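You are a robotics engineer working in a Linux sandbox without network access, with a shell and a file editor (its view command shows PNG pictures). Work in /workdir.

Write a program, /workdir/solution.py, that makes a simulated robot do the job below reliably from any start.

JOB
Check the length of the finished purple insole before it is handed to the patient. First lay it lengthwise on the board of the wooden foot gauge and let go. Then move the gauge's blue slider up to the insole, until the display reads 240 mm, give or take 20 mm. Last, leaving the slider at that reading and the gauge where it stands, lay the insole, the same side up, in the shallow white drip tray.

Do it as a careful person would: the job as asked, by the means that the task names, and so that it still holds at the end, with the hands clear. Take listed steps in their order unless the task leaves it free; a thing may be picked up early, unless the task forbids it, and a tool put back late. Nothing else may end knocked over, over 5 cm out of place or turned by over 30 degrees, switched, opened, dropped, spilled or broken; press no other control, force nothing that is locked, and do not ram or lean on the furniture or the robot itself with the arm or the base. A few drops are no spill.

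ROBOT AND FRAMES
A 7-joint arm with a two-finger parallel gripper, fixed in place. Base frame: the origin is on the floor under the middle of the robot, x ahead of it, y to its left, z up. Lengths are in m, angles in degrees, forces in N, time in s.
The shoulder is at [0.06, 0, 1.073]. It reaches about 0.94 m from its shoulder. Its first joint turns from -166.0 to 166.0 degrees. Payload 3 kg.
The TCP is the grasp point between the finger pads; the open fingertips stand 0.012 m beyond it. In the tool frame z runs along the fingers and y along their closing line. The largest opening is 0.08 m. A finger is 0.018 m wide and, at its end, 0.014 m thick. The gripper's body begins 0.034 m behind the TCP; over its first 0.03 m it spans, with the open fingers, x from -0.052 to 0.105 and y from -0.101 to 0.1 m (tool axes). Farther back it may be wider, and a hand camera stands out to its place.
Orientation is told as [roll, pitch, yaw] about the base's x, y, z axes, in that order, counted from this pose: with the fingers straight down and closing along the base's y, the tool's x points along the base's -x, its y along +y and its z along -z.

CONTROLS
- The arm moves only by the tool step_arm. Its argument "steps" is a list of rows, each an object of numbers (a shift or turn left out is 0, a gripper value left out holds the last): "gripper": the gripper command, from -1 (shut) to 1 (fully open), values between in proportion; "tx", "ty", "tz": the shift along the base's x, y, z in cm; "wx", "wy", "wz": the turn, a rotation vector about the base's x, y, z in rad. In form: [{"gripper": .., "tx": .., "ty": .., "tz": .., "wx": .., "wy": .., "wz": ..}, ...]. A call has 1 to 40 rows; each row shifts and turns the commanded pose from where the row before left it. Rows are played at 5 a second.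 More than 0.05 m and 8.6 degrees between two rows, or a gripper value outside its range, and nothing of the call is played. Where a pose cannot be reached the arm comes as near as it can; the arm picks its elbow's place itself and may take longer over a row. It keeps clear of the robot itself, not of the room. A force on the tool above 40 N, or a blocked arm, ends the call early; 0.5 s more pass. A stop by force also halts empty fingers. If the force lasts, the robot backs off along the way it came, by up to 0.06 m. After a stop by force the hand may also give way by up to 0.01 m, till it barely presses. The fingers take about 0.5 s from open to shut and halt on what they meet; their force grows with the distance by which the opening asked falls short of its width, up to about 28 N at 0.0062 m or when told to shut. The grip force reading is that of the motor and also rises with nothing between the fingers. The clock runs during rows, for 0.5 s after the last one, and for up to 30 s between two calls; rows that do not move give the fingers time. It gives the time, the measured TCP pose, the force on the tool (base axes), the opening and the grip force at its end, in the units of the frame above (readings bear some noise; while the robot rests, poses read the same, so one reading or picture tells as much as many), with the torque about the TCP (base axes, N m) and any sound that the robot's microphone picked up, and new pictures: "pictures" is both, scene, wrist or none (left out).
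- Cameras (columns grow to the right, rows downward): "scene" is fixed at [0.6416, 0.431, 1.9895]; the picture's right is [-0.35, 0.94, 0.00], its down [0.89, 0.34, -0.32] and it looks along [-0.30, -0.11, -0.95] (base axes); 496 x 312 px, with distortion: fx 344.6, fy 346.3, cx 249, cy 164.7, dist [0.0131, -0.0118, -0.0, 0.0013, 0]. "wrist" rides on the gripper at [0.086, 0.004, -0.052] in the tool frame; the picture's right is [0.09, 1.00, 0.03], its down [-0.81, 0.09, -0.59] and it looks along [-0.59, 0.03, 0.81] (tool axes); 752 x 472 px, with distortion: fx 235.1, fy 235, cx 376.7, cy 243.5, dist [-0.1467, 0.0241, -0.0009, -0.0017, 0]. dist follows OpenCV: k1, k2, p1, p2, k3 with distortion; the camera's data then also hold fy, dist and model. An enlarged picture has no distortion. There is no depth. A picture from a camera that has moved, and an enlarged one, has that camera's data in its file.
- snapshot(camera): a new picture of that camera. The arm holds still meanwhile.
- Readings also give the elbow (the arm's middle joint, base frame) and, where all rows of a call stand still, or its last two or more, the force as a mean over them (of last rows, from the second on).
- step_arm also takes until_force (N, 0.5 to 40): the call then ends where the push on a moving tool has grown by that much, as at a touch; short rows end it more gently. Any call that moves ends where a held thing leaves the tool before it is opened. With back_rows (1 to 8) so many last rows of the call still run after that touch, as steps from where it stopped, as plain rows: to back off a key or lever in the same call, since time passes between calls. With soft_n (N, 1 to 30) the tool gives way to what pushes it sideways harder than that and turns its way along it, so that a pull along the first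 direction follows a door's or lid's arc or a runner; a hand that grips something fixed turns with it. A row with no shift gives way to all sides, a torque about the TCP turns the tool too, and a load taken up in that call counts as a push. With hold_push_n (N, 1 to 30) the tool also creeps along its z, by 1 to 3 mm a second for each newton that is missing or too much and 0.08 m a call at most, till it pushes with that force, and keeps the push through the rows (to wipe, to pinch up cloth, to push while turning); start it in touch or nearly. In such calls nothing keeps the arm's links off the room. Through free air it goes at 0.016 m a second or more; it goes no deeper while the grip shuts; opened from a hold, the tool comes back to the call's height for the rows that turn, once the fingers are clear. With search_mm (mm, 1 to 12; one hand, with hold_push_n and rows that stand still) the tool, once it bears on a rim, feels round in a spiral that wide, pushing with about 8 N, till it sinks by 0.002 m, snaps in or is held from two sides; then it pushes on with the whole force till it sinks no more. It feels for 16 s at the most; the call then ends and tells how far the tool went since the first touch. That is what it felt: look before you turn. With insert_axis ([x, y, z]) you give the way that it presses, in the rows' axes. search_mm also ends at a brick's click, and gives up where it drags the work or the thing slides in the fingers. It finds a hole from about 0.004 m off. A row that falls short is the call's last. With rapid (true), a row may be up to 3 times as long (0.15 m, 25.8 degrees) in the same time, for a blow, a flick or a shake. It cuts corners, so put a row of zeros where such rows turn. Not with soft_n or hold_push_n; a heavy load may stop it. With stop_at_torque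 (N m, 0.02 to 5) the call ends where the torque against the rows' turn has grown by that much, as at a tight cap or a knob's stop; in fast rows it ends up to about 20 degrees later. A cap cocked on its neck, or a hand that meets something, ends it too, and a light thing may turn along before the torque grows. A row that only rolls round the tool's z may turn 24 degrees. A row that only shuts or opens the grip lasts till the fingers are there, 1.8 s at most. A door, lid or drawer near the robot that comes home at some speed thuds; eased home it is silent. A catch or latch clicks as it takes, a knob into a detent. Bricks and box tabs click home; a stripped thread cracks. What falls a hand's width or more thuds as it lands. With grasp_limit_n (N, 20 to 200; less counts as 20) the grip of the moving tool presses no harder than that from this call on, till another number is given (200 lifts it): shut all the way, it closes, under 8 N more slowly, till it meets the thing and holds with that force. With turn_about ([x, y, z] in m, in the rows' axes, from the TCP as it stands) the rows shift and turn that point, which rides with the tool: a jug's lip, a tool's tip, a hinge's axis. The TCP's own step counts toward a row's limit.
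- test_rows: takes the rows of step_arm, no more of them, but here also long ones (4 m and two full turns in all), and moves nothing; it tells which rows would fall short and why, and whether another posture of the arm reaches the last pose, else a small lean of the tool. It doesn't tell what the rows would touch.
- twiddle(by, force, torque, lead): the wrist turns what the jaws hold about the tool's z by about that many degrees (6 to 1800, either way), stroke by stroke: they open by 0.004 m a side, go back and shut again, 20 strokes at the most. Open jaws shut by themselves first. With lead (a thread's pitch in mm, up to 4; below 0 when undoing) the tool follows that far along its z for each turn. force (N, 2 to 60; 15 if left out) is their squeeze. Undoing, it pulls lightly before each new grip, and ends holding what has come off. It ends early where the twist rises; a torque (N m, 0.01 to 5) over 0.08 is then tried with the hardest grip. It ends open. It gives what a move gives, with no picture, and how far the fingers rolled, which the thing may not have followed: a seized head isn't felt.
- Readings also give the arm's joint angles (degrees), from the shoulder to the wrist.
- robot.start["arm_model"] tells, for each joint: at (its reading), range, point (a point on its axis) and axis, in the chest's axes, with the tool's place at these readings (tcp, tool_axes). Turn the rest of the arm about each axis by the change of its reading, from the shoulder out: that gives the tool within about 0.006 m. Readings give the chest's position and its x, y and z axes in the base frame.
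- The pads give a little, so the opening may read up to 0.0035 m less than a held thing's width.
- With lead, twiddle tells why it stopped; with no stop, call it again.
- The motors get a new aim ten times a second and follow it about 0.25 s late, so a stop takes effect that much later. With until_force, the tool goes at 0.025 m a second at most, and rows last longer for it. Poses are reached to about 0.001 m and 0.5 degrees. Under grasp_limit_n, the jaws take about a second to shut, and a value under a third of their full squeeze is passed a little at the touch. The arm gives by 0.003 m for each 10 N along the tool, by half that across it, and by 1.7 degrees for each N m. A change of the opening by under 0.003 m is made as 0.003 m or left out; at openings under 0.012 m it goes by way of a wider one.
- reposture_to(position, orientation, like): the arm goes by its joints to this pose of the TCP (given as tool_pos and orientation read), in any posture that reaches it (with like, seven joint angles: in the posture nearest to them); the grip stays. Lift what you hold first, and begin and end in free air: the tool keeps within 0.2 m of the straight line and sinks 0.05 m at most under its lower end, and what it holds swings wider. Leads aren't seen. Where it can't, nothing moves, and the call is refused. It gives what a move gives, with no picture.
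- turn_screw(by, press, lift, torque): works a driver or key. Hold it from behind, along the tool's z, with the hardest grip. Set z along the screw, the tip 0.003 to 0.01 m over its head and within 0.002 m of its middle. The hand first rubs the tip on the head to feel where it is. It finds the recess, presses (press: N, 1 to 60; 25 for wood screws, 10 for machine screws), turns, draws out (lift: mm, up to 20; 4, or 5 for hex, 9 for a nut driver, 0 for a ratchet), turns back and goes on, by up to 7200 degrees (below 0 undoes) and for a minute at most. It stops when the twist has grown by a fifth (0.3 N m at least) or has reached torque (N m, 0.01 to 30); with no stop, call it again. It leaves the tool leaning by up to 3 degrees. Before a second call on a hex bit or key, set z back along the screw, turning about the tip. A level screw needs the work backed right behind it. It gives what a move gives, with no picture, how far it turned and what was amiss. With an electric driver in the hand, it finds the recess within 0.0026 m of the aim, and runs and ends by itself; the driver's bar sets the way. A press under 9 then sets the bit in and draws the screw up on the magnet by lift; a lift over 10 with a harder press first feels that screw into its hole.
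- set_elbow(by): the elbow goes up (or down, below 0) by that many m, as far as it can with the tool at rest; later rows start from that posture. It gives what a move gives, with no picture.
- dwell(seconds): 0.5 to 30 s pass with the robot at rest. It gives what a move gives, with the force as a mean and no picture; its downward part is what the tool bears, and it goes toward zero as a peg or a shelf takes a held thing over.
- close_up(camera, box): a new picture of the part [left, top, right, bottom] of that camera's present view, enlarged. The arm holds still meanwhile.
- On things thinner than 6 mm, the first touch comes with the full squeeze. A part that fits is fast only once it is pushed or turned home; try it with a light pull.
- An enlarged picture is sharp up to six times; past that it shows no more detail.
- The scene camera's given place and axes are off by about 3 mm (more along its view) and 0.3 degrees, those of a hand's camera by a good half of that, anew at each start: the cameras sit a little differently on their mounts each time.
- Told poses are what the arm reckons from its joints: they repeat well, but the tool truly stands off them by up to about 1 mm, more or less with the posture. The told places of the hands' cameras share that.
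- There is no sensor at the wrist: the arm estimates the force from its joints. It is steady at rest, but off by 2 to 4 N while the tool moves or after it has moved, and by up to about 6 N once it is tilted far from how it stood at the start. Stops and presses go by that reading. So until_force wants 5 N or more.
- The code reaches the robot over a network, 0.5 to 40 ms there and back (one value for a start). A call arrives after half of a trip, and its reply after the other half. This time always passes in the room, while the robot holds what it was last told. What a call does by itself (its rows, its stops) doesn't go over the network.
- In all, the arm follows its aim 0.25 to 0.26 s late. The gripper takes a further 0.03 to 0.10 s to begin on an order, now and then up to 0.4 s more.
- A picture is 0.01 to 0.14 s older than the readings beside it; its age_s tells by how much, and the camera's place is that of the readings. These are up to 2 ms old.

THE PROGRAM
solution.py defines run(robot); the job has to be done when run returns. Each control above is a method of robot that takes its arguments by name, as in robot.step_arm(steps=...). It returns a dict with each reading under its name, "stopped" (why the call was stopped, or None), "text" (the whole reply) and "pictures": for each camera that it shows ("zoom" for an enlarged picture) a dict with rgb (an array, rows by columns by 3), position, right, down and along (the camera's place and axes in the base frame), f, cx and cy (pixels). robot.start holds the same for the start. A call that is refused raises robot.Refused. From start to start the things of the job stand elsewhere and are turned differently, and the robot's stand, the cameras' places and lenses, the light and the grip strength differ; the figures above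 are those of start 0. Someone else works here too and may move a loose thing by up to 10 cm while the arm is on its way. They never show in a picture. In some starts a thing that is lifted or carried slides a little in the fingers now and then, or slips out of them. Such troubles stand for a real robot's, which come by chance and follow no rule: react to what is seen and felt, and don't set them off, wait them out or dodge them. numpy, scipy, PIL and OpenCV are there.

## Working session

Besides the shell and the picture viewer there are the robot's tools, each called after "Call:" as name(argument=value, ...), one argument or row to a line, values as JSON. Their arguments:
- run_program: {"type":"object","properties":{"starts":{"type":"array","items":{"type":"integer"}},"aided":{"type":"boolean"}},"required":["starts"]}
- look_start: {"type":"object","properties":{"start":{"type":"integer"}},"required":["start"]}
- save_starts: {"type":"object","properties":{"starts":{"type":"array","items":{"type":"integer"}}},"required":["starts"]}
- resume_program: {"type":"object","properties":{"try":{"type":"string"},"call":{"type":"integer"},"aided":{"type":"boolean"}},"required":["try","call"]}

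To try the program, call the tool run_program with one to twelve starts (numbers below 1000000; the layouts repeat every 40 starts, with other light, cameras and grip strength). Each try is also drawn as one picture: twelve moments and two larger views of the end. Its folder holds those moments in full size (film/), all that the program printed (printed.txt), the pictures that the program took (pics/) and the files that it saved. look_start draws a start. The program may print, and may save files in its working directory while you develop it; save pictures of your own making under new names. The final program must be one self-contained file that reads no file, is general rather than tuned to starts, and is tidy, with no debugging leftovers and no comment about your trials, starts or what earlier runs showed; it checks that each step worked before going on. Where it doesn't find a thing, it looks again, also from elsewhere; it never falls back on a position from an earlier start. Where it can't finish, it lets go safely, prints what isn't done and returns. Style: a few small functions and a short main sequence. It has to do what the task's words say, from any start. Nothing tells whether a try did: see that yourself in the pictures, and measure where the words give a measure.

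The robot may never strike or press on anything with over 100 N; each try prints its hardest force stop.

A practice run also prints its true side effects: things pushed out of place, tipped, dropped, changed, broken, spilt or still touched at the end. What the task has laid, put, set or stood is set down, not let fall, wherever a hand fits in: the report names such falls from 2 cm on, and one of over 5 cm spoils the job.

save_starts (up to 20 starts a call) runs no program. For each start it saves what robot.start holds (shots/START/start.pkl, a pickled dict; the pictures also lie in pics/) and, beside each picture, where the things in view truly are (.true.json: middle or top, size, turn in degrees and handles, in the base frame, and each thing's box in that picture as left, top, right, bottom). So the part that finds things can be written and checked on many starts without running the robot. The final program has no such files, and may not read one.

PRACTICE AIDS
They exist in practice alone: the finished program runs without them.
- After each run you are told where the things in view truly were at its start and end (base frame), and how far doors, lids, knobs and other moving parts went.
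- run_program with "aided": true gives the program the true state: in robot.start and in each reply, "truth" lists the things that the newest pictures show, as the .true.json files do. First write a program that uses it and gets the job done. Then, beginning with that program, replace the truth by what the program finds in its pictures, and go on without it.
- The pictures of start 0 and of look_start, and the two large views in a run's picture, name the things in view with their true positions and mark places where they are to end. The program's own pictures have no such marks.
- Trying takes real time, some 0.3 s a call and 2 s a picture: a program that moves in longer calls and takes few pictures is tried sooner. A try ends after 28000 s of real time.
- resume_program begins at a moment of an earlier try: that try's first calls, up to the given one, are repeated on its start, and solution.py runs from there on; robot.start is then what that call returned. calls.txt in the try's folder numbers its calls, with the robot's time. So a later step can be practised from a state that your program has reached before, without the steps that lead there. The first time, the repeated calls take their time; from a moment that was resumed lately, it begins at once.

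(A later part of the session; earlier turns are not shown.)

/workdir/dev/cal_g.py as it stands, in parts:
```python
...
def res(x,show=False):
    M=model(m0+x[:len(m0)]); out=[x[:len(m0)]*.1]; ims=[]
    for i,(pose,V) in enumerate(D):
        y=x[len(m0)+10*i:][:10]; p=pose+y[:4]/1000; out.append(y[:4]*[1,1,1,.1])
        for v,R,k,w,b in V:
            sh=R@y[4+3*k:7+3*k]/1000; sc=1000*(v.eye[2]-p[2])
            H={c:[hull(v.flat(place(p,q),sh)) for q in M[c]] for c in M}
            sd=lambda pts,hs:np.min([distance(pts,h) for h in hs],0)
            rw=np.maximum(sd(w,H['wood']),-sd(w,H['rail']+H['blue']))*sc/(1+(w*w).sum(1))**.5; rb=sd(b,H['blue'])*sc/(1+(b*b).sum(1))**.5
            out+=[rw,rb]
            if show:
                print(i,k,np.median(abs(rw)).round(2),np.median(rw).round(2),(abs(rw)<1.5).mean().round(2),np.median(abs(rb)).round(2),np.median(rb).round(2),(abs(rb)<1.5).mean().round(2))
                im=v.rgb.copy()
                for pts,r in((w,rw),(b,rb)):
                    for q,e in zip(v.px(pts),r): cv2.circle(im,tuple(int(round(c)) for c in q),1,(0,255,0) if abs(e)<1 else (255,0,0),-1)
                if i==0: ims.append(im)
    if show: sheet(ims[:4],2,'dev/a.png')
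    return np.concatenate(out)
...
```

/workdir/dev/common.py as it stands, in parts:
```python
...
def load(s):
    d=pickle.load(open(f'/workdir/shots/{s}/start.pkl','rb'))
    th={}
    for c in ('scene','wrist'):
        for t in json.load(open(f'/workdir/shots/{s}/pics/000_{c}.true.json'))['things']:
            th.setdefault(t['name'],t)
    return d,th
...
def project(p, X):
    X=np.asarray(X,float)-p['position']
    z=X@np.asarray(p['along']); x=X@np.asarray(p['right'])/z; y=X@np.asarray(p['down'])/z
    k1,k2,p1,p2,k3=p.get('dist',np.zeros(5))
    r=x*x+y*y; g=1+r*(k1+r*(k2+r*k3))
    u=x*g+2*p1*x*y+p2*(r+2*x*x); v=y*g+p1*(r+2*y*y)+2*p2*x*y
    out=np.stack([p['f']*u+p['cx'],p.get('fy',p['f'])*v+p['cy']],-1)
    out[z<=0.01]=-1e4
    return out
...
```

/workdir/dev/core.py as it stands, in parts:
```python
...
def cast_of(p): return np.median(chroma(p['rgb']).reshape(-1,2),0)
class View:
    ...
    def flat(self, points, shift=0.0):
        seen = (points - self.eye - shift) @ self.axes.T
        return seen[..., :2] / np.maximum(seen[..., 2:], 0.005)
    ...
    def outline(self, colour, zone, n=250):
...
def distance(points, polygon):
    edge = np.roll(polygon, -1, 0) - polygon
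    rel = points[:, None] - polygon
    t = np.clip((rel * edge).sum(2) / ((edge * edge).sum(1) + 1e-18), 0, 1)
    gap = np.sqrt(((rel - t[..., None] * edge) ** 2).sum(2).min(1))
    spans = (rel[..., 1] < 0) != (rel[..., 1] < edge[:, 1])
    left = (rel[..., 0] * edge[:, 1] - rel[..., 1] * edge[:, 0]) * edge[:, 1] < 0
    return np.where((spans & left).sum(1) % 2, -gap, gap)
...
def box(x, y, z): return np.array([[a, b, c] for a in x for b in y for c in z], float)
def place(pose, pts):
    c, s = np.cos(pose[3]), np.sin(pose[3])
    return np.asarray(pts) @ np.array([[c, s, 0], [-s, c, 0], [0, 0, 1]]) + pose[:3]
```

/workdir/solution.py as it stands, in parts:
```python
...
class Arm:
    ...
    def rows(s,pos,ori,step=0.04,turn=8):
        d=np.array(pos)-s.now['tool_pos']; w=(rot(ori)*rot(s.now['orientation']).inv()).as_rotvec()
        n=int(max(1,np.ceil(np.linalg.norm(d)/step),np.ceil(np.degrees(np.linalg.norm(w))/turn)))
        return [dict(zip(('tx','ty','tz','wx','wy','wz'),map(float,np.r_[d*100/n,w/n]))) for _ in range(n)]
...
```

View /workdir/dev/a.png

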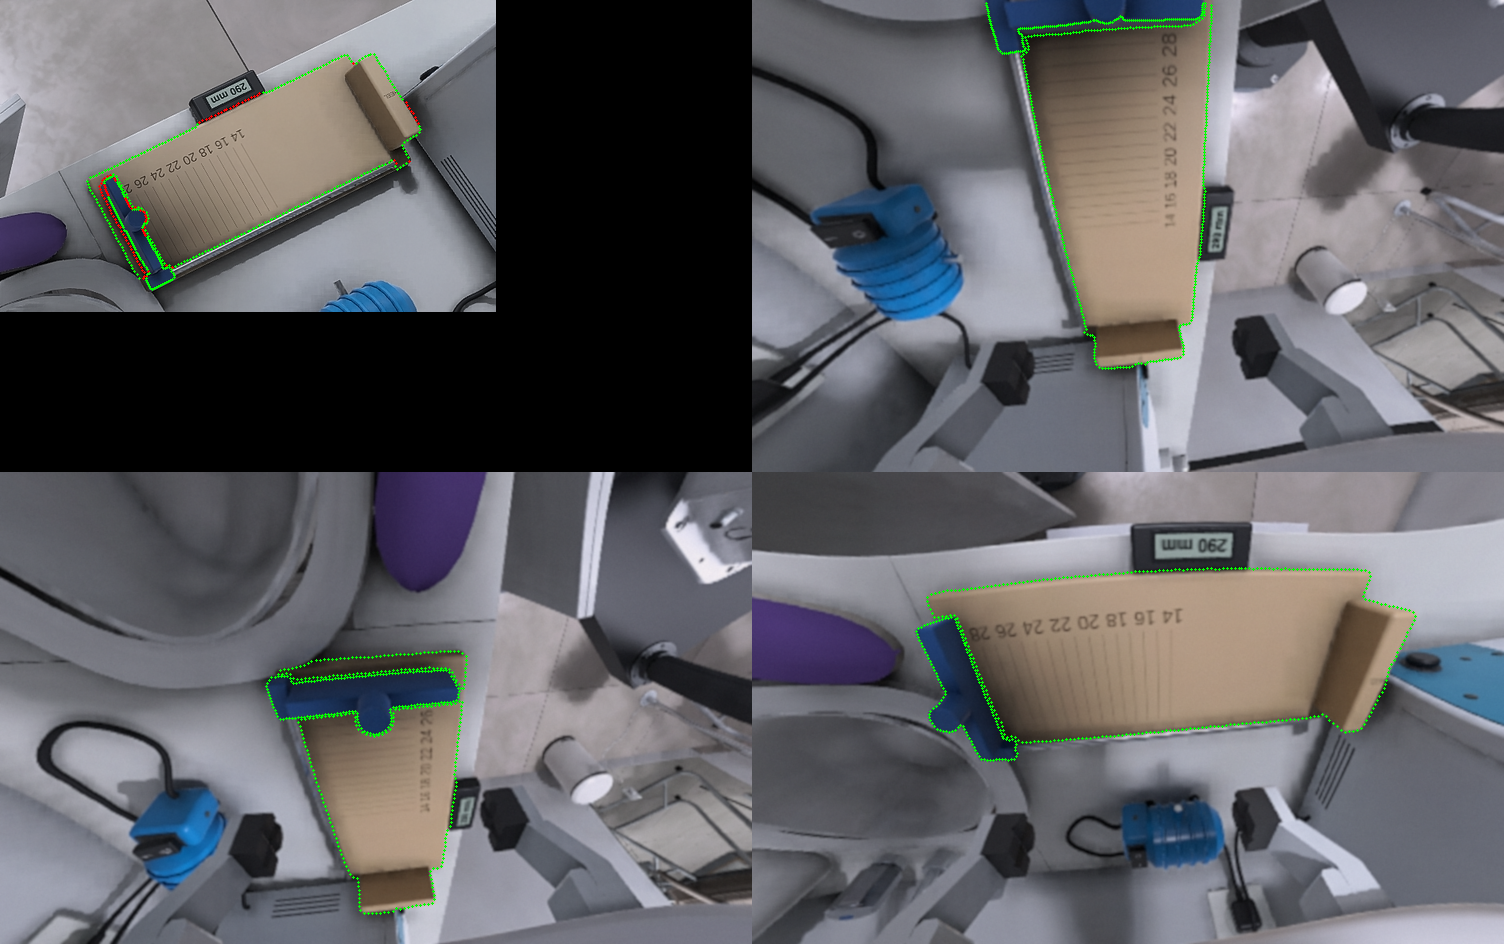

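```bash
cd /workdir; sed -i 's/sc=1000\*(v.eye\[2\]-p\[2\])/sc=1000*(v.eye[2]-pose[2])/' dev/cal_g.py; python3 dev/cal_g.py
cat > dev/cal_i.py <<'E'
from common import *
from core import *
np.set_printoptions(precision=1,suppress=True,linewidth=200)
cal=np.load('dev/cal.npy')
xs=np.array([-117.5,-113,-105,-92,-75,-55,-35,-15,5,25,45,65,85,100,111,116.])
up=np.interp(xs,[-118,-110,-95,-75,-30,0,50,75,100,115,117.5],[2,13,24,28,25,31,39,38,31,18,10])
lo=np.interp(xs,[-118,-110,-95,-75,-30,0,50,75,100,115,117.5],[-2,-16,-26,-30,-33,-36,-39,-31,-14,2,10])
n=len(xs); m0=np.r_[up,lo[::-1],np.full(2*n,7.)]
def model(m): return np.c_[np.r_[xs,xs[::-1]],m[:2*n],m[2*n:]]/1000
D=[]
for i,s in enumerate((17,5,18)):
    T,log=pickle.load(open(f'runs/006_start{s}/log.pkl','rb')); st=load(s)[0]
    I=T['finished insole']; pose=np.r_[I['centre'][:2],T['foot gauge board']['top'][2]-.014+cal[i,2]/1000,np.radians(I['yaw'])]
    V=[]
    for l in log:
        if l['tag'] in('insole','tray'):
            R=Rotation.from_euler('xyz',l['now']['orientation'],degrees=True).as_matrix(); v=View(l['now']['pictures']['wrist'],cast_of(st['pictures']['wrist']),R@cal[i,4:7]/1000)
            V.append((v,v.outline('purple',place(pose,box((-.13,.13),(-.07,.07),(0,.02))))))
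    D.append((pose,V))
def res(x,show=False):
    m=m0+x[:len(m0)]; M=model(m); out=[np.diff(m[2*n:],2)*.2]
    for i,(pose,V) in enumerate(D):
        y=x[len(m0)+3*i:][:3]; p=pose+np.r_[y[:2],0,y[2]]/1000; out.append(y*[1,1,.05])
        for v,w in V:
            r=distance(w,v.flat(place(p,M)))*1000*(v.eye[2]-pose[2])/(1+(w*w).sum(1))**.5; out.append(r)
            if show: print(i,np.median(abs(r)).round(2),np.median(r).round(2),(abs(r)<1.5).mean().round(2))
    return np.concatenate(out)
x=np.zeros(len(m0)+9)
for fs in(3,.5): x=least_squares(res,x,loss='cauchy',f_scale=fs,max_nfev=15).x
M=model(m0+x[:len(m0)])*1000
print(np.c_[M[:n],M[n:][::-1,1:]]); print(x[len(m0):].reshape(3,3)); res(x,True)
E
time python3 dev/cal_i.py
```

```text
{'b0': -151.5, 'b1': 173.9, 'bv': 69.2, 'h0': -152.3, 'hv': 49.3, 'r0': -127.7, 'rv0': 60.0, 'rz': 12.9, 's0': 5.2, 'sv0': -54.4, 'sv1': 53.7, 'cu': 14.8, 'cv0': 57.2, 'cv1': 70.3, 'cz': 14.3, 'kr': 9.8}
[[  0.     0.61  -0.02  -1.18  -1.82   1.77   1.74  -3.05  -3.85  -2.13]
 [ -0.43   0.61  -0.     0.06  -0.97   3.1    1.68  -2.3    4.01 -15.26]
 [  0.29   0.83  -0.12   1.45  -2.35   1.56   1.68  -0.76   3.35  -4.59]]
0 1 0.79 -0.15 0.78 0.81 -0.78 0.78
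0 0 0.38 -0.17 0.87 4.35 -4.35 0.37
0 0 0.4 -0.17 0.85 0.42 -0.33 0.93
0 0 0.27 0.13 0.98 0.55 -0.52 0.74
0 0 0.23 -0.04 0.98 0.53 -0.51 0.71
1 1 0.4 -0.1 0.83 0.27 -0.13 0.94
1 0 0.31 -0.15 0.99 1.18 -0.0 0.61
1 0 0.48 -0.3 0.97 0.37 -0.34 0.93
1 0 0.26 0.06 1.0 0.61 -0.59 0.92
1 0 0.19 -0.01 1.0 0.55 -0.37 0.67
2 1 0.44 -0.06 0.9 0.5 -0.21 0.89
2 0 0.56 -0.34 0.98 0.8 -0.54 0.53
2 0 0.51 -0.42 0.95 0.34 -0.3 0.95
2 0 0.22 0.06 0.98 0.46 -0.46 0.79
2 0 0.25 0.01 0.99 0.46 -0.41 0.66
[[-117.5    5.4    8.5   -6.4    8.3]
 [-113.    12.5    8.9  -12.7    9.7]
 [-105.    19.6    9.3  -20.7   10. ]
 [ -92.    25.7   11.3  -26.5   10.2]
 [ -75.    28.8   12.7  -29.7   10.4]
 [ -55.    27.7   17.8  -31.3   11.4]
 [ -35.    26.5   17.8  -32.8    6.2]
 [ -15.    28.2   15.3  -34.5    3.5]
 [   5.    32.5   11.6  -36.4    4.4]
 [  25.    37.5    6.3  -37.7    2.8]
 [  45.    40.8    4.2  -38.5    4.5]
 [  65.    41.4    3.4  -34.8    4. ]
 [  85.    38.5    3.6  -25.1    3.2]
 [ 100.    33.2    4.1  -14.2    3.3]
 [ 111.    25.6    4.2   -2.9    3.4]
 [ 116.    15.5    3.6    6.4    3.3]]
[[ 0.2 -1.  -3.6]
 [-0.   2.5 -9.2]
 [ 0.5 -0.5 -3.9]]
0 0.38 0.08 0.98
0 0.25 -0.13 1.0
0 0.28 -0.03 1.0
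0 0.54 0.03 1.0
0 0.24 0.15 1.0
0 0.27 0.05 0.95
1 0.39 0.22 0.99
1 0.23 -0.02 0.97
1 0.22 -0.18 1.0
1 0.22 -0.12 1.0
1 0.46 -0.2 0.98
1 0.2 -0.08 1.0
2 0.34 0.09 0.99
2 0.18 0.1 1.0
2 0.29 -0.14 1.0
2 0.18 -0.06 1.0
2 0.32 0.1 1.0
2 0.27 0.13 0.97
real	0m21.448s
user	0m24.875s
sys	0m0.100s
```

```bash
cd /workdir; cat > dev/sol.py <<'E'
"""Lay the insole on the foot gauge, bring the slider up to it, then lay it in the drip tray.

Poses are 4 x 4 matrices. The gauge's x runs from its heel block to its slider, the insole's from heel
to toe, and the hand's away from its camera; z is up in all of them.
"""
import cv2
import numpy as np
from numpy.linalg import inv, norm
from scipy.optimize import least_squares
from scipy.spatial.transform import Rotation


class Trouble(Exception):
    """A step did not turn out as it should."""


# ---------------------------------------------------------------- geometry

def frame(x=0.0, y=0.0, z=0.0, yaw=0.0, pitch=0.0, roll=0.0):
    pose = np.eye(4)
    pose[:3, :3] = Rotation.from_euler("ZYX", [yaw, pitch, roll], degrees=True).as_matrix()
    pose[:3, 3] = x, y, z
    return pose


def numbers(pose):
    """x, y, z, yaw, pitch and roll of a pose."""
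    return np.r_[pose[:3, 3], Rotation.from_matrix(pose[:3, :3]).as_euler("ZYX", degrees=True)]


def level(pose):
    return frame(*numbers(pose)[:4])


def place(pose, points):
    return np.asarray(points) @ pose[:3, :3].T + pose[:3, 3]


def block(xs, ys, zs):
    """Corners of a box given in mm."""
    return np.array([[x, y, z] for x in xs for y in ys for z in zs]) / 1000


def outside(points, polygon):
    """Distance of 2D points from a polygon, below 0 inside it."""
    edge = np.roll(polygon, -1, 0) - polygon
    rel = points[:, None] - polygon
    along = np.clip((rel * edge).sum(2) / ((edge * edge).sum(1) + 1e-18), 0, 1)
    gap = norm(rel - along[..., None] * edge, axis=2).min(1)
    spans = (rel[..., 1] < 0) != (rel[..., 1] < edge[:, 1])
    left = (rel[..., 0] * edge[:, 1] - rel[..., 1] * edge[:, 0]) * edge[:, 1] < 0
    return np.where((spans & left).sum(1) % 2, -gap, gap)


def off_tray(points):
    """Distance of points in the tray's frame from its outer edge, below 0 inside it."""
    corner = np.abs(points[..., :2]) - TRAY_HALF + TRAY_ROUND
    return norm(np.maximum(corner, 0), axis=-1) + np.minimum(corner.max(-1), 0) - TRAY_ROUND


# ---------------------------------------------------------------- shapes of the things

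# The insole's purple face in mm: x, then y and z of its arch edge, then y and z of its outer edge.
SECTIONS = np.array([
    [-117.5, 3, 9, -4, 9], [-113, 12.5, 9, -12.5, 9.5], [-105, 19.5, 9.5, -20.5, 10],
    [-92, 25.5, 11, -26.5, 10], [-75, 29, 13, -29.5, 10.5], [-55, 27.5, 17, -31.5, 10],
    [-35, 26.5, 17.5, -33, 6.5], [-15, 28, 15.5, -34.5, 4], [5, 32.5, 11.5, -36.5, 4],
    [25, 37.5, 6.5, -38, 4], [45, 41, 4, -38.5, 4], [65, 41.5, 4, -35, 4], [85, 38.5, 4, -25, 4],
    [100, 33, 4, -14, 4], [111, 25, 4, -3, 4], [117, 14, 4, 7, 4]]) / 1000
INSOLE = np.vstack([SECTIONS[:, [0, 1, 2]], SECTIONS[::-1, [0, 3, 4]]])
WAIST = frame(-0.05, -0.002, 0, 176.5)
WAIST_WIDTH = 0.059

WOOD = [block((-151.5, 174), (-69, 69), (-14, 0)), block((-152.5, -135), (-49.5, 49.5), (0, 46))]
RAIL = block((-128, 170), (60, 67), (6, 13))
KNOB = np.array([[np.cos(a), np.sin(a), z] for a in np.arange(12) * np.pi / 6 for z in (3.1, 5.1)]) / 100
SLIDER = [block((-5.3, 5.3), (-54.5, 57), (1, 31)), block((-15, 15), (57, 70.5), (1, 14)), KNOB]
BOARD_THICK, BOARD_HALF, HEEL_X, KNOB_OUT, KNOB_TOP = 0.014, 0.069, -0.135, 0.161, 0.051
KNOB_AT_ZERO = HEEL_X + 0.006
WANTED, TOLERANCE = 0.240, 0.020

TRAY_HALF, TRAY_ROUND, TRAY_RIM, TRAY_TOP, TRAY_FLOOR = np.array([0.125, 0.085]), 0.03, 0.006, 0.008, 0.004

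# Hue (degrees) and least saturation of the colours, in log(red / green) and log(blue / green).
COLOURS = {"purple": (64, 0.28), "blue": (129, 0.2), "wood": (-60, 0.125)}

TIP, HAND_HALF = 0.012, 0.104
# The hand leans back a little on the insole, which lengthens its reach.
GRASP = frame(z=TIP + 0.0025, pitch=-10)


# ---------------------------------------------------------------- seeing

def chroma(rgb):
    log = np.log(cv2.GaussianBlur(rgb.astype(np.float32), (0, 0), 0.8) + 8)
    return log[..., [0, 2]] - log[..., 1:2]


class View:
    """A picture with its camera. 'Flat' points are undistorted picture points at a focal length of 1."""

    def __init__(self, picture, cast, fix):
        self.rgb = picture["rgb"]
        self.eye = place(fix, picture["position"])
        self.axes = np.array([picture[k] for k in ("right", "down", "along")]) @ fix[:3, :3].T
        self.lens = np.array([[picture["f"], 0, picture["cx"]],
                              [0, picture.get("fy", picture["f"]), picture["cy"]], [0, 0, 1]])
        self.dist = np.array(picture.get("dist", np.zeros(5)), float)
        self.tint = chroma(self.rgb) - cast
        greys = self.tint[norm(self.tint, axis=2) < 0.1]
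        self.tint -= np.median(greys, axis=0) if len(greys) else 0

    def flat(self, points):
        seen = (points - self.eye) @ self.axes.T
        return seen[..., :2] / np.maximum(seen[..., 2:], 0.003)

    def pixels(self, points):
        x, y = np.moveaxis(self.flat(points), -1, 0)
        k1, k2, p1, p2, k3 = self.dist
        r = x * x + y * y
        bulge = 1 + r * (k1 + r * (k2 + r * k3)) + 2 * p1 * y + 2 * p2 * x
        return np.stack([x * bulge + p2 * r, y * bulge + p1 * r], -1) * self.lens.diagonal()[:2] + self.lens[:2, 2]

    def on_plane(self, flat, z):
        rays = np.c_[flat, np.ones(len(flat))] @ self.axes
        return self.eye + rays * (z - self.eye[2]) / np.minimum(rays[:, 2:], -0.05)

    def outside_solids(self, flat, pose, solids):
        """Distance of flat points from the joint outline of convex solids."""
        hulls = [cv2.convexHull(self.flat(place(pose, solid)).astype(np.float32), returnPoints=False)
                 for solid in solids]
        return np.min([outside(flat, self.flat(place(pose, s[h[:, 0]]))) for s, h in zip(solids, hulls)], axis=0)

    def patches(self, colour):
        """Flat outlines of the patches of a colour, the largest first."""
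        hue, least = COLOURS[colour]
        cos, sin = np.cos(np.radians(hue)), np.sin(np.radians(hue))
        score = self.tint @ [cos, sin] - least - 1.5 * np.maximum(abs(self.tint @ [-sin, cos]) - 0.4 * least, 0)
        slope = np.dstack(np.gradient(score)[::-1])
        mask = cv2.morphologyEx((score > 0).astype(np.uint8), cv2.MORPH_OPEN, np.ones((3, 3)))
        contours = cv2.findContours(mask, cv2.RETR_EXTERNAL, cv2.CHAIN_APPROX_NONE)[0]
        found = []
        for contour in sorted(contours, key=cv2.contourArea, reverse=True)[:6]:
            edge = contour[:, 0]
            edge = edge[((edge > 2) & (edge < np.array(mask.shape[::-1]) - 3)).all(1)]
            if len(edge) >= 25:
                x, y = edge[::1 + len(edge) // 250].T
                nudge = slope[y, x] * (score[y, x] / ((slope[y, x] ** 2).sum(1) + 1e-9))[:, None]
                exact = (np.c_[x, y] - np.clip(nudge, -1, 1))[:, None]
                found.append(cv2.undistortPointsIter(exact, self.lens, self.dist, None, None, (3, 40, 1e-6))[:, 0])
        return found


def fit(misfits, spreads):
    """Changes, of about the given spreads, that bring outlines onto what is seen, and the share that agrees."""
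    spreads = np.array(spreads, float)
    basis = np.diag(spreads)[:, spreads > 0]
    steps = np.zeros(basis.shape[1])
    for pixels in (12, 3, 1):
        steps = least_squares(lambda s: np.concatenate([*misfits(basis @ s), s]), steps,
                              loss="cauchy", f_scale=pixels, max_nfev=20, ftol=1e-4).x
    return basis @ steps, min(np.mean(abs(part) < 2.5) for part in misfits(basis @ steps))


def fit_gauge(views, pose, knob, free_z=0.0, free_mount=0.0):
    """The gauge's pose, its knob's x and the hand camera's offset, from a guess."""
    def near(view, colour, solids):
        points = np.vstack([np.zeros((0, 2)), *view.patches(colour)])
        return points[view.outside_solids(points, pose, solids) * norm(view.eye - pose[:3, 3]) < 0.03]

    def misfits(change):
        slider = [part + [knob + change[4], 0, 0] for part in SLIDER]
        for view, wood, blue in seen:
            at = frame(*-place(view.heading, [*change[5:], 0])) @ pose @ frame(*change[:4])
            yield view.lens[0, 0] * view.outside_solids(blue, at, slider)
            yield view.lens[0, 0] * np.maximum(view.outside_solids(wood, at, WOOD),
                                               -view.outside_solids(wood, at, [RAIL, *slider]))

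    seen = [(v, near(v, "wood", WOOD), near(v, "blue", [part + [knob, 0, 0] for part in SLIDER])) for v in views]
    if any(min(len(wood), len(blue)) < 20 for _, wood, blue in seen):
        return 0, pose, knob, np.zeros(2)
    change, share = fit(misfits, [0.03, 0.03, free_z, 10, 0.03, free_mount, free_mount])
    return share, pose @ frame(*change[:4]), knob + change[4], change[5:]


def find_gauge(view, z, free_z=0.0):
    """Pose and knob's x of the gauge, whose board is at about the height z."""
    fits = []
    for wood in view.patches("wood")[:2]:
        middle, sides, angle = cv2.minAreaRect(view.on_plane(wood, z)[:, :2].astype(np.float32))
        for blue in view.patches("blue")[:4]:
            spot = view.on_plane(blue, z + 0.025).mean(0)
            pose = max((frame(*middle, z, angle + turn) for turn in (0, 90, 180, 270)),
                       key=lambda guess: place(inv(guess), spot)[0])
            x, y, _ = place(inv(pose), spot)
            if max(sides) > 0.15 and abs(y) < 0.05 and x < 0.22:
                knob = min(x + max(sides) / 2 - 0.17, KNOB_OUT)
                fits.append(fit_gauge([view], pose @ frame(x - knob), knob, free_z))
    if fits:
        _, pose, knob, _ = max(fits, key=lambda found: found[0])
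        share, pose, knob, _ = fit_gauge([view], pose, knob, free_z)
        if share > 0.65:
            return pose, knob
    raise Trouble("the gauge is not seen")


def find_insole(view, shape, z, guess=None, spreads=(0.03, 0.03, 0.02, 15, 10, 10, 0)):
    """Pose and relative size of the insole, which lies at about the height z, or near a guessed pose."""
    patches = view.patches("purple")
    if not patches:
        raise Trouble("the insole is not seen")
    middle, sides, angle = cv2.minAreaRect(view.on_plane(patches[0], z + 0.006)[:, :2].astype(np.float32))
    guesses = [frame(*middle, z, angle + 90 * (sides[1] > sides[0]) + turn) for turn in (0, 180)]
    fits = []
    for pose in guesses if guess is None else [guess]:
        change, share = fit(lambda c: [view.lens[0, 0] * outside(
            patches[0], view.flat(place(pose @ frame(*c[:6]), shape * (1 + c[6]))))], spreads)
        fits.append((share, pose @ frame(*change[:6]), 1 + change[6]))
    share, pose, size = max(fits, key=lambda found: found[0])
    if share < 0.65:
        raise Trouble("the insole is not seen clearly")
    return pose, size


def match_tray(view, around, half, cell, turns):
    """Best match of the tray's rim to the edges in a top-down picture of the plane around a pose."""
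    def grid(reach):
        xs, ys = (np.arange(-int(r / cell), int(r / cell) + 1) * cell for r in reach)
        return np.stack(np.broadcast_arrays(xs, ys[:, None], 0), -1)

    def directions(image, faint):
        dy, dx = np.gradient(image)
        return np.dstack([dx * dx - dy * dy, 2 * dx * dy]) / (dx * dx + dy * dy + faint ** 2)[..., None]

    plane, patch = grid(half), grid([0.15, 0.15])
    grey = np.log(cv2.GaussianBlur(view.rgb.mean(2), (0, 0), 0.7) + 8)
    spots = np.clip(view.pixels(place(around, plane)), -9, 9999).astype(np.float32)
    edges = np.nan_to_num(directions(cv2.remap(grey, spots, None, cv2.INTER_LINEAR, borderValue=np.nan), 5 * cell))
    best = (-1, around)
    for turn in turns:
        gap = off_tray(place(frame(yaw=-turn), patch))
        weight = np.exp(-(gap / cell) ** 2) + 0.7 * np.exp(-((gap + TRAY_RIM) / cell) ** 2)
        rim = directions(gap, 1e-9) * (weight / weight.sum())[..., None]
        score = sum(cv2.filter2D(edges[..., k], -1, rim[..., k], borderType=cv2.BORDER_CONSTANT) for k in (0, 1))
        if score.max() > best[0]:
            best = score.max(), around @ frame(*plane.reshape(-1, 3)[score.argmax()], turn)
    return best


# ---------------------------------------------------------------- moving

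def rows_between(start, end, step):
    """Rows along a straight line; the hand turns the way round that its last joint allows."""
    ends = np.array([numbers(start), numbers(end)])
    easy = np.degrees(np.arctan2(ends[:, 1], ends[:, 0])) + 48
    ends[:, 3] = (ends[:, 3] - easy + 180) % 360 + easy - 180
    change = ends[1] - ends[0]
    count = 1 + int(max(norm(change[:3]) / step, norm(change[3:]) / 7))
    poses = [frame(*values) for values in np.linspace(*ends, count + 1)]
    rows = [np.r_[100 * (b - a)[:3, 3], Rotation.from_matrix((b @ inv(a))[:3, :3]).as_rotvec()]
            for a, b in zip(poses, poses[1:])]
    return [dict(zip(("tx", "ty", "tz", "wx", "wy", "wz"), row.tolist())) for row in rows]


class Arm:
    """The robot's moves and cameras."""

    def __init__(self, robot):
        self.robot, self.now = robot, robot.start
        self.casts = {name: np.median(chroma(picture["rgb"]), axis=(0, 1))
                      for name, picture in robot.start["pictures"].items()}
        self.mount, self.scene_fix = np.zeros(3), np.eye(4)

    @property
    def pose(self):
        return frame(*self.now["tool_pos"], *self.now["orientation"][::-1])

    def play(self, poses, step, **options):
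        """Go through the poses; tells why the arm stopped early, if it did."""
        rows = sum((rows_between(a, b, step) for a, b in zip([self.pose, *poses], poses)), [])
        for first in range(0, len(rows), 40):
            self.now = self.robot.step_arm(steps=rows[first:first + 40], **options)
            if self.now["stopped"]:
                break
        return self.now["stopped"]

    def move(self, *poses, step=0.035):
        if self.play(poses, step):
            raise Trouble(self.now["stopped"])

    def touch(self, pose):
        """Go gently toward a pose; tells whether something stopped the hand."""
        for _ in range(4):
            before = self.pose
            if not self.play([pose], 0.003, until_force=6):
                return False
            if norm((self.pose - before)[:3, 3]) < 0.0015:
                break
        return True

    def grip(self, opening):
        self.now = self.robot.step_arm(steps=[{"gripper": min(opening / 0.04 - 1, 1)}, {}], grasp_limit_n=25)
        return self.now["opening"]

    def look(self, pose=None):
        """The hand camera's view, from as near to a pose as the arm gets."""
        if pose is not None:
            self.play([pose], 0.035)
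        self.now = self.robot.step_arm(steps=[{}], pictures="wrist")
        view = View(self.now["pictures"]["wrist"], self.casts["wrist"], frame(*self.pose[:3, :3] @ self.mount))
        view.heading = frame(yaw=self.now["orientation"][2])
        return view

    def overview(self, points=None):
        """The scene camera's view, enlarged around some points if they are given."""
        if points is None:
            picture = self.robot.snapshot(camera="scene")["pictures"]["scene"]
        else:
            whole = View(self.robot.start["pictures"]["scene"], self.casts["scene"], self.scene_fix)
            spots = np.clip(whole.pixels(points), 0, whole.rgb.shape[1::-1]).astype(int)
            box = [*spots.min(0).tolist(), *spots.max(0).tolist()]
            picture = self.robot.close_up(camera="scene", box=box)["pictures"]["zoom"]
        view = View(picture, self.casts["scene"], self.scene_fix)
        view.heading = np.eye(4)
        return view


# ---------------------------------------------------------------- the job

class Job:
    def __init__(self, robot):
        self.arm = Arm(robot)
        self.gauge = self.knob = self.insole = self.tray = None
        self.size, self.holding = 1.0, False

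    @property
    def shape(self):
        return INSOLE * self.size

    @property
    def worktop(self):
        return self.gauge @ frame(z=-BOARD_THICK)

    def survey(self):
        """Find the gauge, feel its height, and true both cameras up on it."""
        arm = self.arm
        rough, knob = find_gauge(arm.overview(), 0.9, free_z=0.1)
        zoom = arm.overview(place(rough, block((-190, 200), (-100, 100), (0, 30))))
        share, rough, knob, _ = fit_gauge([zoom], rough, knob, free_z=0.1)
        if share < 0.65:
            raise Trouble("the gauge is not seen clearly")
        views = [arm.look(rough @ spot) for spot in (frame(0.14, 0, 0.16, 180), frame(0.04, -0.01, 0.15, 90))]
        share, gauge, self.knob, offset = fit_gauge(views, rough, knob, free_z=0.05, free_mount=0.01)
        if share < 0.65:
            raise Trouble("the gauge is not where it was seen")
        arm.move(gauge @ frame(0.02, 0, TIP + 0.025, 90))
        if not arm.touch(gauge @ frame(0.02, 0, TIP - 0.015, 90)):
            raise Trouble("the gauge's board is not felt")
        rise = arm.pose[2, 3] - TIP - gauge[2, 3]
        arm.move(frame(z=0.12) @ arm.pose)
        self.gauge = frame(z=rise) @ gauge
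        arm.mount = arm.mount + [*offset, rise]
        arm.scene_fix = self.gauge @ inv(rough) @ arm.scene_fix

    def read_gauge(self):
        view = self.arm.look(self.gauge @ frame(0.04, -0.01, 0.15, 90))
        self.gauge, self.knob = find_gauge(view, self.gauge[2, 3])
        return view

    def locate_insole(self):
        """Look at the insole from right above it."""
        z = self.worktop[2, 3]
        if self.insole is None:
            self.insole, _ = find_insole(self.arm.overview(), self.shape, z, spreads=(0.03, 0.03, 0, 15, 0, 0, 0))
        for _ in range(3):
            before = self.insole
            view = self.arm.look(level(before) @ frame(0.02, 0, 0.15, 180))
            self.insole, _ = find_insole(view, self.shape, before[2, 3])
            if norm(place(self.insole, INSOLE) - place(before, INSOLE), axis=1).max() < 0.03:
                return
        raise Trouble("the insole does not stay where it is seen")

    def locate_tray(self, view=None):
        plane = self.worktop @ frame(0.45, 0.05, TRAY_TOP)
        _, rough = match_tray(view or self.arm.overview(), plane, (0.45, 0.3), 0.003, range(0, 180, 3))
        view = view or self.arm.overview(place(rough, block((-150, 150), (-110, 110), (0,))))
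        score, tray = match_tray(view, rough, (0.15, 0.11), 0.001, np.arange(-3, 3.1, 0.5))
        if score < 0.25:
            raise Trouble("the tray is not seen")
        self.tray = tray @ frame(z=TRAY_FLOOR - TRAY_TOP)

    def ease_out(self):
        """Draw the insole aside with the fingertips, to make room for a finger beside it."""
        arm = self.arm
        shift = max(0.003 - BOARD_HALF - (inv(self.gauge) @ self.insole @ WAIST)[1, 3], -0.022)
        shift = shift if shift < -0.003 else 0.012
        spot = level(self.insole @ frame(0.005, 0, 0, 180))
        arm.move(frame(z=0.03) @ arm.pose)
        arm.grip(0)
        arm.move(spot @ frame(z=0.05))
        if not arm.touch(spot @ frame(z=TIP - 0.002)):
            raise Trouble("the insole is not felt")
        pressed = frame(z=-0.0015) @ arm.pose
        arm.move(pressed, frame(*self.gauge[:3, 1] * shift) @ pressed, step=0.002)
        arm.move(frame(z=0.06) @ arm.pose)

    def pick(self):
        """Take the insole by its waist, with the fingertips down at its underside."""
        arm = self.arm
        for _ in range(4):
            self.locate_insole()
            arm.grip(WAIST_WIDTH * self.size + 0.01)
            arm.move(self.insole @ WAIST @ frame(z=0.07) @ GRASP)
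            arm.touch(self.insole @ WAIST @ frame(z=0.025) @ GRASP)
            self.insole, _ = find_insole(arm.look(), self.shape, self.insole[2, 3], self.insole,
                                         (0.01, 0.01, 0, 5, 0, 0, 0))
            waist = self.insole @ WAIST
            arm.touch(waist @ frame(z=0.02) @ GRASP)
            touched = arm.touch(waist @ frame(z=-0.005) @ GRASP)
            if (inv(waist) @ arm.pose @ inv(GRASP))[2, 3] > 0.003:
                self.ease_out()
                continue
            arm.move(frame(z=0.0008 * touched) @ arm.pose)
            self.holding = abs(arm.grip(0) - WAIST_WIDTH * self.size) < 0.008
            if not self.holding:
                raise Trouble("the fingers missed the insole")
            self.held = inv(arm.pose) @ self.insole
            return
        raise Trouble("no room for the fingers beside the insole")

    def carry(self, *poses, step=0.02):
        """Bring the held insole through the poses, then see how it sits in the fingers."""
        arm = self.arm
        arm.move(*(pose @ inv(self.held) for pose in poses), step=step)
        view = arm.look()
        if arm.now["opening"] < 0.04:
            raise Trouble("the insole slipped out")
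        self.insole, _ = find_insole(view, self.shape, poses[-1][2, 3], arm.pose @ self.held)
        self.held = inv(arm.pose) @ self.insole

    def set_down(self, goal):
        arm = self.arm
        arm.move(frame(z=0.008) @ goal @ inv(self.held), step=0.01)
        if not arm.touch(frame(z=-0.008) @ goal @ inv(self.held)):
            raise Trouble("nothing is felt under the insole")
        arm.grip(WAIST_WIDTH * self.size + 0.01)
        self.holding, self.insole = False, goal
        arm.move(frame(z=0.08) @ arm.pose, step=0.015)

    def lay_on_gauge(self):
        self.pick()
        gauge = self.gauge
        goal = gauge @ frame(HEEL_X + 0.005 - self.shape[:, 0].min(), 0.003)
        x, y, z, yaw = numbers(inv(gauge) @ self.insole)[:4]
        self.carry(gauge @ frame(x, y, z + 0.025, yaw))
        high = KNOB_TOP + 0.015
        self.carry(*[gauge @ frame(x, -0.03, z + 0.03, turn) for turn in np.linspace((yaw - 90) % 360 - 270, 0, 4)])
        self.carry(gauge @ frame(min(x, 0.31), -0.025, high), goal @ frame(0.022, 0, high), goal @ frame(0.022, 0, 0.015))
        self.set_down(goal)
        self.insole, _ = find_insole(self.read_gauge(), self.shape, gauge[2, 3])

    def slide(self):
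        arm = self.arm
        reading = np.ptp(self.shape[:, 0]) + 0.003
        arm.grip(0.04)
        arm.move(self.gauge @ frame(self.knob, 0, KNOB_TOP + TIP + 0.01, 90))
        if arm.touch(self.gauge @ frame(self.knob, 0, KNOB_TOP - 0.004, 90)) or abs(arm.grip(0) - 0.02) > 0.005:
            raise Trouble("the fingers missed the slider's knob")
        arm.move(self.gauge @ frame(KNOB_AT_ZERO + reading, 0, KNOB_TOP - 0.004, 90), step=0.004)
        arm.grip(0.04)
        arm.move(frame(z=0.05) @ arm.pose)
        self.insole, _ = find_insole(self.read_gauge(), self.shape, self.gauge[2, 3])
        print("reading", self.knob - KNOB_AT_ZERO)

    def tray_goal(self):
        """The pose in the tray farthest from its rim, with the hand short of whatever stands beyond it."""
        ahead = inv(self.tray)[:3, :3] @ self.gauge[:3, 0]
        far_side = (TRAY_HALF - TRAY_ROUND) @ abs(ahead[:2]) + TRAY_ROUND
        toward = 0 if ahead[1] > 0 else 180
        poses = [frame(x, y, 0, toward + turn) for turn in range(-24, 25, 2)
                 for x in np.arange(-0.004, 0.0041, 0.001) for y in np.arange(-0.04, 0.041, 0.002)]
        poses = [pose for pose in poses if (pose @ WAIST)[:3, 3] @ ahead + HAND_HALF + 0.004 < far_side]
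        return self.tray @ min(poses, key=lambda pose: off_tray(place(pose, self.shape)).max())

    def lay_in_tray(self):
        self.locate_tray()
        self.pick()
        gauge = self.gauge
        x, y, z, yaw = numbers(inv(gauge) @ self.insole)[:4]
        high = KNOB_TOP + 0.015
        self.carry(gauge @ frame(x - 0.0015, y, z + 0.005, yaw), gauge @ frame(x - 0.0015, y + 0.008, high, yaw), step=0.008)
        self.carry(gauge @ frame(0.31, -0.025, high), gauge @ frame(0.34, -0.03, 0.02))
        self.locate_tray()
        goal = self.tray_goal()
        self.carry(gauge @ frame(0.52, -0.03, 0.02), goal @ frame(z=0.025))
        self.set_down(goal)
        x, y = numbers(inv(gauge) @ self.tray)[:2]
        view = self.arm.look(gauge @ frame(x - 0.06, y - 0.03, 0.17, 90))
        self.locate_tray(view)
        self.insole, _ = find_insole(view, self.shape, self.tray[2, 3])
        print("margin", off_tray(place(inv(self.tray) @ self.insole, self.shape)).max())


def run(robot):
    job = Job(robot)
    for step in (job.survey, job.lay_on_gauge, job.slide, job.lay_in_tray):
        try:
            step()
        except (Trouble, robot.Refused) as trouble:
            print("Not done:", step.__name__, trouble)
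            return
E
cat > dev/wrap.py <<'E'


# ======== development logging only
import pickle, time, builtins
np.set_printoptions(precision=1, suppress=True, linewidth=200)
_run = run
_L = []
_S = {}
def _log(*a): _L.append(" ".join(str(x) for x in a))
def _loc(p):
    n = numbers(inv(_S.get("G", np.eye(4))) @ p); n[:3] *= 1000; return n
def _truth(r):
    T = {t["name"]: t for t in r.get("truth", [])}
    if "G" not in _S and "foot gauge board" in T:
        b = np.array(T["foot gauge board"]["top"]); h = T["foot gauge slider"]["handles"][0] - b
        _S["G"] = frame(*b, np.degrees(np.arctan2(h[1], h[0])))
    o = []
    if "finished insole" in T:
        t = T["finished insole"]; o += ["ins", _loc(frame(*np.array(t["centre"]) - [0, 0, .0087], t["yaw"]))[:4], "tilt", t["tilt"]]
    if "drip mat" in T: t = T["drip mat"]; o += ["tray", _loc(frame(*t["top"], t["yaw"]))[:4]]
    if "foot gauge board" in T: t = T["foot gauge board"]; o += ["gauge", _loc(frame(*t["top"], t["yaw"]))[:4]]
    if "foot gauge slider" in T: o += ["read", round(290 - 1000 * T["foot gauge slider"]["now"], 1)]
    if o: _log("        TRUE", *o)
class _R:
    def __init__(s, r): s.r = r; s.start = r.start; s.Refused = r.Refused; s.n = 0; s.all = []; _truth(r.start)
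    def __getattr__(s, name):
        def call(**k):
            r = getattr(s.r, name)(**k); s.n += 1
            if "tool_pos" in r:
                _log(f"  #{s.n} t={r['time']}", _loc(frame(*r["tool_pos"], *r["orientation"][::-1])), "op", r["opening"], "F", r["wrist_force"], "j4/7", r["joint angles"][3], r["joint angles"][6], "touch" if "until_force" in k else "", (r["stopped"] or "")[:70], [(a, r[a]) for a in r if a not in s.start and a[:4] not in ("join", "stop", "mean")] or "")
            else: _log(f"  #{s.n}", name)
            if r.get("pictures"): _truth(r); s.all.append((s.n, name, r.get("truth"), r.get("tool_pos"), r.get("orientation")))
            return r
        return call
def _trace(owner, name, show):
    f = getattr(owner, name) if owner else globals()[name]
    def g(*a, **k):
        if owner is Job: _log(">>", name)
        t = time.process_time()
        try: r = f(*a, **k)
        except Trouble as e: _log("   !!", name, e); raise
        if show: _log("     ==", name, *show(r, a), f"{time.process_time()-t:.1f}s")
        return r
    g.__name__ = name
    setattr(owner, name, g) if owner else globals().__setitem__(name, g)
_trace(None, "fit", lambda r, a: ["share", round(r[1], 2)])
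_trace(None, "fit_gauge", lambda r, a: [round(r[0], 2), _loc(r[1]), "read", round((r[2] - KNOB_AT_ZERO) * 1000, 1), r[3] * 1000])
_trace(None, "find_insole", lambda r, a: [_loc(r[0]), round(r[1], 4)] if isinstance(r, tuple) else [_loc(r)])
_trace(None, "match_tray", lambda r, a: [round(r[0], 2), _loc(r[1])])
for _n in [n for n, f in vars(Job).items() if callable(f) and n[0] != "_"]:
    _trace(Job, _n, (lambda r, a: [_S.__setitem__("job", a[0]) or "mount", a[0].arm.mount * 1000, _loc(a[0].gauge)]) if _n == "survey" else None)
def print(*a): _log("PRINT", *a); builtins.print(*a)
def run(robot):
    r = _R(robot)
    try: _run(r)
    finally:
        open("log.txt", "w").write("\n".join(_L) + "\n")
        j = _S.get("job")
        pickle.dump(dict(calls=r.all, G=_S.get("G"), mount=j and j.arm.mount, fix=j and j.arm.scene_fix, gauge=j and j.gauge), open("log.pkl", "wb"))
E
cat dev/sol.py dev/wrap.py > solution.py
cat > dev/t1.py <<'E'
import time
from common import load
from sol import *
np.set_printoptions(precision=1,suppress=True,linewidth=200)
for s in range(40):
    d,T=load(s); p=d['pictures']['scene']; v=View(p,np.median(chroma(p['rgb']),axis=(0,1)),np.eye(4)); v.heading=np.eye(4)
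    b=np.array(T["foot gauge board"]["top"]); h=T["foot gauge slider"]["handles"][0]-b; G=frame(*b,np.degrees(np.arctan2(h[1],h[0])))
    e=lambda A,B:(numbers(inv(A)@B)*[1000,1000,1000,1,1,1])[:4]
    o=[s]; t=time.time()
    try: g,k=find_gauge(v,.9,.1); o+=[e(G,g),round(k,3)]
    except Trouble as x: o+=[x]
    I=T['finished insole']
    try: g,k=find_insole(v,INSOLE,b[2]-.014,spreads=(0.03, 0.03, 0, 15, 0, 0, 0)); o+=[e(frame(*I['centre'],I['yaw']),g)]
    except Trouble as x: o+=[x]
    sc,g=match_tray(v,G@frame(.45,.05,-.006),(0.45, 0.3), 0.003, range(0, 180, 3)); M=T['drip mat']
    print(*o,round(sc,2),e(frame(*M['top'],M['yaw']),g),round(time.time()-t,1))
E
cd dev; python3 t1.py
```

```text
0 [-34.7 -19.8 -55.5   0.3] 0.178 [-0.6 -1.7 -9.  -0.5] 0.44 [ 96.8 265.2   4.  -83.8] 0.9
1 [-4.4  8.9 -6.8 -0.4] 0.162 [ 1.1  8.4 -9.  -0.8] 0.75 [13.5 -7.5  4.  -1.1] 0.8
2 [-18.  -14.2 -63.4   0. ] 0.184 [ 2.1 -1.3 -9.  -0.6] 0.51 [10.3 -9.7  4.   0. ] 0.6
3 [-20.  -12.  -45.8  -0.3] 0.177 [-2.6  2.  -9.  -1.4] 0.81 [ 8.2 -5.   4.   0. ] 0.7
4 [ 6.1  1.7  2.5 -0.5] 0.161 [ 7.1 -0.  -9.  -0.2] 0.64 [  -7.8   15.6    4.  -179.8] 0.7
5 [12.9 -3.6 27.5 -0.4] 0.154 [ 3.8 -1.2 -9.  -0.4] 0.76 [ 6.4 -6.   4.  -0.2] 0.7
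6 [ 8.7  5.2 10.5 -0.7] 0.156 [ 3.   2.6 -8.  -1.1] 0.75 [ 7.7 -8.5  4.  -1.1] 0.8
7 [-6.  -3.7  6.5  0.7] 0.162 [-4.6 -2.4 -9.  -1.6] 0.54 [ 2.7 -1.3  4.   0.5] 0.6
8 [-31.4 -13.4 -76.2   0.3] 0.187 [ 2.5 -2.5 -8.   0.3] 0.56 [ 110.9 -171.5    4.     0.1] 0.6
9 [-33.6  -0.5 -61.1  -0.2] 0.179 [-0.6 -1.8 -9.  -1.6] 0.61 [-3.9 -1.8  4.  -3.2] 0.7
10 [-27.3 -15.5 -71.7   0.2] 0.183 [ 4.2 -3.6 -9.  -1.1] 0.53 [  2.9 -36.2   4.   -1. ] 0.8
11 [-25.2  -0.7 -53.5   0.7] 0.173 [ 2.8  7.7 -8.  -1.9] 0.54 [11.4 -8.7  4.   0. ] 0.7
12 [-18.   -7.2 -71.9   1.3] 0.185 [ 1.2  3.6 -9.  -1. ] 0.51 [12.1  2.1  4.  -1.7] 0.8
13 [-20.   -9.4 -51.5   0. ] 0.178 [-2.4 -0.8 -8.  -0.3] 0.75 [ 5.5 -9.3  4.  -0. ] 0.6
14 [ 4.1 -1.2 16.4 -0.2] 0.157 [-1.9 -0.8 -8.  -1.2] 0.7 [ 4.1 -6.   4.   0.5] 0.7
15 [-3.5 -3.1 -1.6 -0. ] 0.159 [-3.1 -1.1 -9.  -0. ] 0.76 [ 3.1 -3.8  4.  -0.3] 0.6
16 [12.9 -0.2 15.9 -0.4] 0.154 [ 1.4  1.2 -9.  -1.7] 0.63 [214.5   6.4   4.  -90. ] 0.7
17 [-38.6  -7.8 -61.9  -0.5] 0.179 [-1.   1.6 -8.  -1.2] 0.75 [ 6.1 -5.3  4.   0.5] 0.8
18 [ 2.3 -2.5  2.6  0.1] 0.161 [ 2.4  0.9 -9.  -0.7] 0.72 [ 9.2 -8.4  4.   0.5] 0.6
19 [-24.3  -9.  -26.1  -0.3] 0.17 [-3.  -7.9 -9.  -0.9] 0.54 [ 19.9   7.1   4.  178.6] 0.6
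20 [-34.3  -2.3 -60.5  -0.1] 0.179 [-2.6 -5.6 -9.   0.4] 0.72 [ 13.3 -11.    4.    0.5] 0.6
21 [-26.3 -12.4 -79.4   0.2] 0.186 [ 0.3  5.5 -8.  -1.1] 0.65 [ -11.2    6.9    4.  -179.5] 0.6
22 [-15.8  -8.2 -35.2  -0.5] 0.172 [ 7.  -2.5 -9.  -0.6] 0.75 [  2.1 -14.1   4.   -0. ] 0.7
23 [-10.3  -5.9  -7.   -0.4] 0.162 [-6.1 -5.5 -9.  -1.3] 0.73 [ -2.    1.6   4.  178.9] 0.7
24 [ -2.3  -3.9 -13.8  -0.4] 0.162 [ 3.1 -2.  -8.  -0.6] 0.53 [ -0.8   2.4   4.  179.6] 0.7
25 [-4.  -9.3  9.6  0.4] 0.16 [-4.2 -7.3 -9.   0.1] 0.77 [ -0.7   1.6   4.  179.2] 0.7
26 [-35.8  -8.  -55.2   0.3] 0.18 [ 7.6 -5.6 -8.  -0. ] 0.63 [11.8  0.3  4.  -0.2] 0.7
27 [-2.4 -0.7  1.1  0.2] 0.162 [-1.8  1.1 -9.  -0.9] 0.7 [  -7.6    3.8    4.  -179.1] 0.6
28 [ -8.2 -21.4 -78.   -0.3] 0.185 [-6.4  8.4 -8.  -0. ] 0.73 [ -6.1 -18.1   4.    0. ] 0.6
29 [-39.9 -12.4 -50.4  -0. ] 0.176 [-2.9 -4.  -8.  -0.8] 0.65 [  -1.8    1.7    4.  -175.8] 0.7
30 [19.7  0.9 24.4 -0.5] 0.154 [ 6.   0.9 -9.  -1.1] 0.66 [  9.2 -13.    4.    0. ] 0.6
31 the gauge is not seen the insole is not seen clearly 0.48 [19.5 -6.   4.   0.3] 0.6
32 [-19.5  -0.6 -57.6   0.5] 0.183 [-2.   4.1 -9.  -0.2] 0.55 [ 157.5 -173.3    4.     0.3] 0.7
33 [12.7 -6.8  8.6 -0.2] 0.156 [ 6.8 -6.5 -9.  -1.3] 0.5 [  0.1 -15.    4.   -0.3] 0.7
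34 [ 1.7 -2.  -0.3  0.3] 0.16 [ 1.7  0.  -8.  -0.9] 0.69 [ 5.5 -8.1  4.   1.6] 0.6
35 [-24.8 -15.2 -35.7  -0.4] 0.172 [ 2.  -9.2 -8.  -0.3] 0.53 [-1.5 -9.4  4.  -0.2] 0.6
36 [ -1.1  -8.4 -16.5   0.3] 0.167 [ 6.1 -5.  -9.  -0.9] 0.54 [ 204.7 -180.9    4.     3.2] 0.6
37 [-1.8  5.3  2.3  0. ] 0.161 [-0.9  6.4 -9.  -1.4] 0.75 [11.5 -6.2  4.   0.2] 0.7
38 [-31.3 -15.8 -46.1  -0.2] 0.176 [ 1.3 -1.9 -8.  -1.4] 0.56 [  7.3 -12.7   4.    1. ] 0.6
39 [-3.7 -1.3 -1.9  0.2] 0.162 [-0.8  0.4 -8.  -1.1] 0.68 [ 7.  -4.9  4.   0.5] 0.6
```

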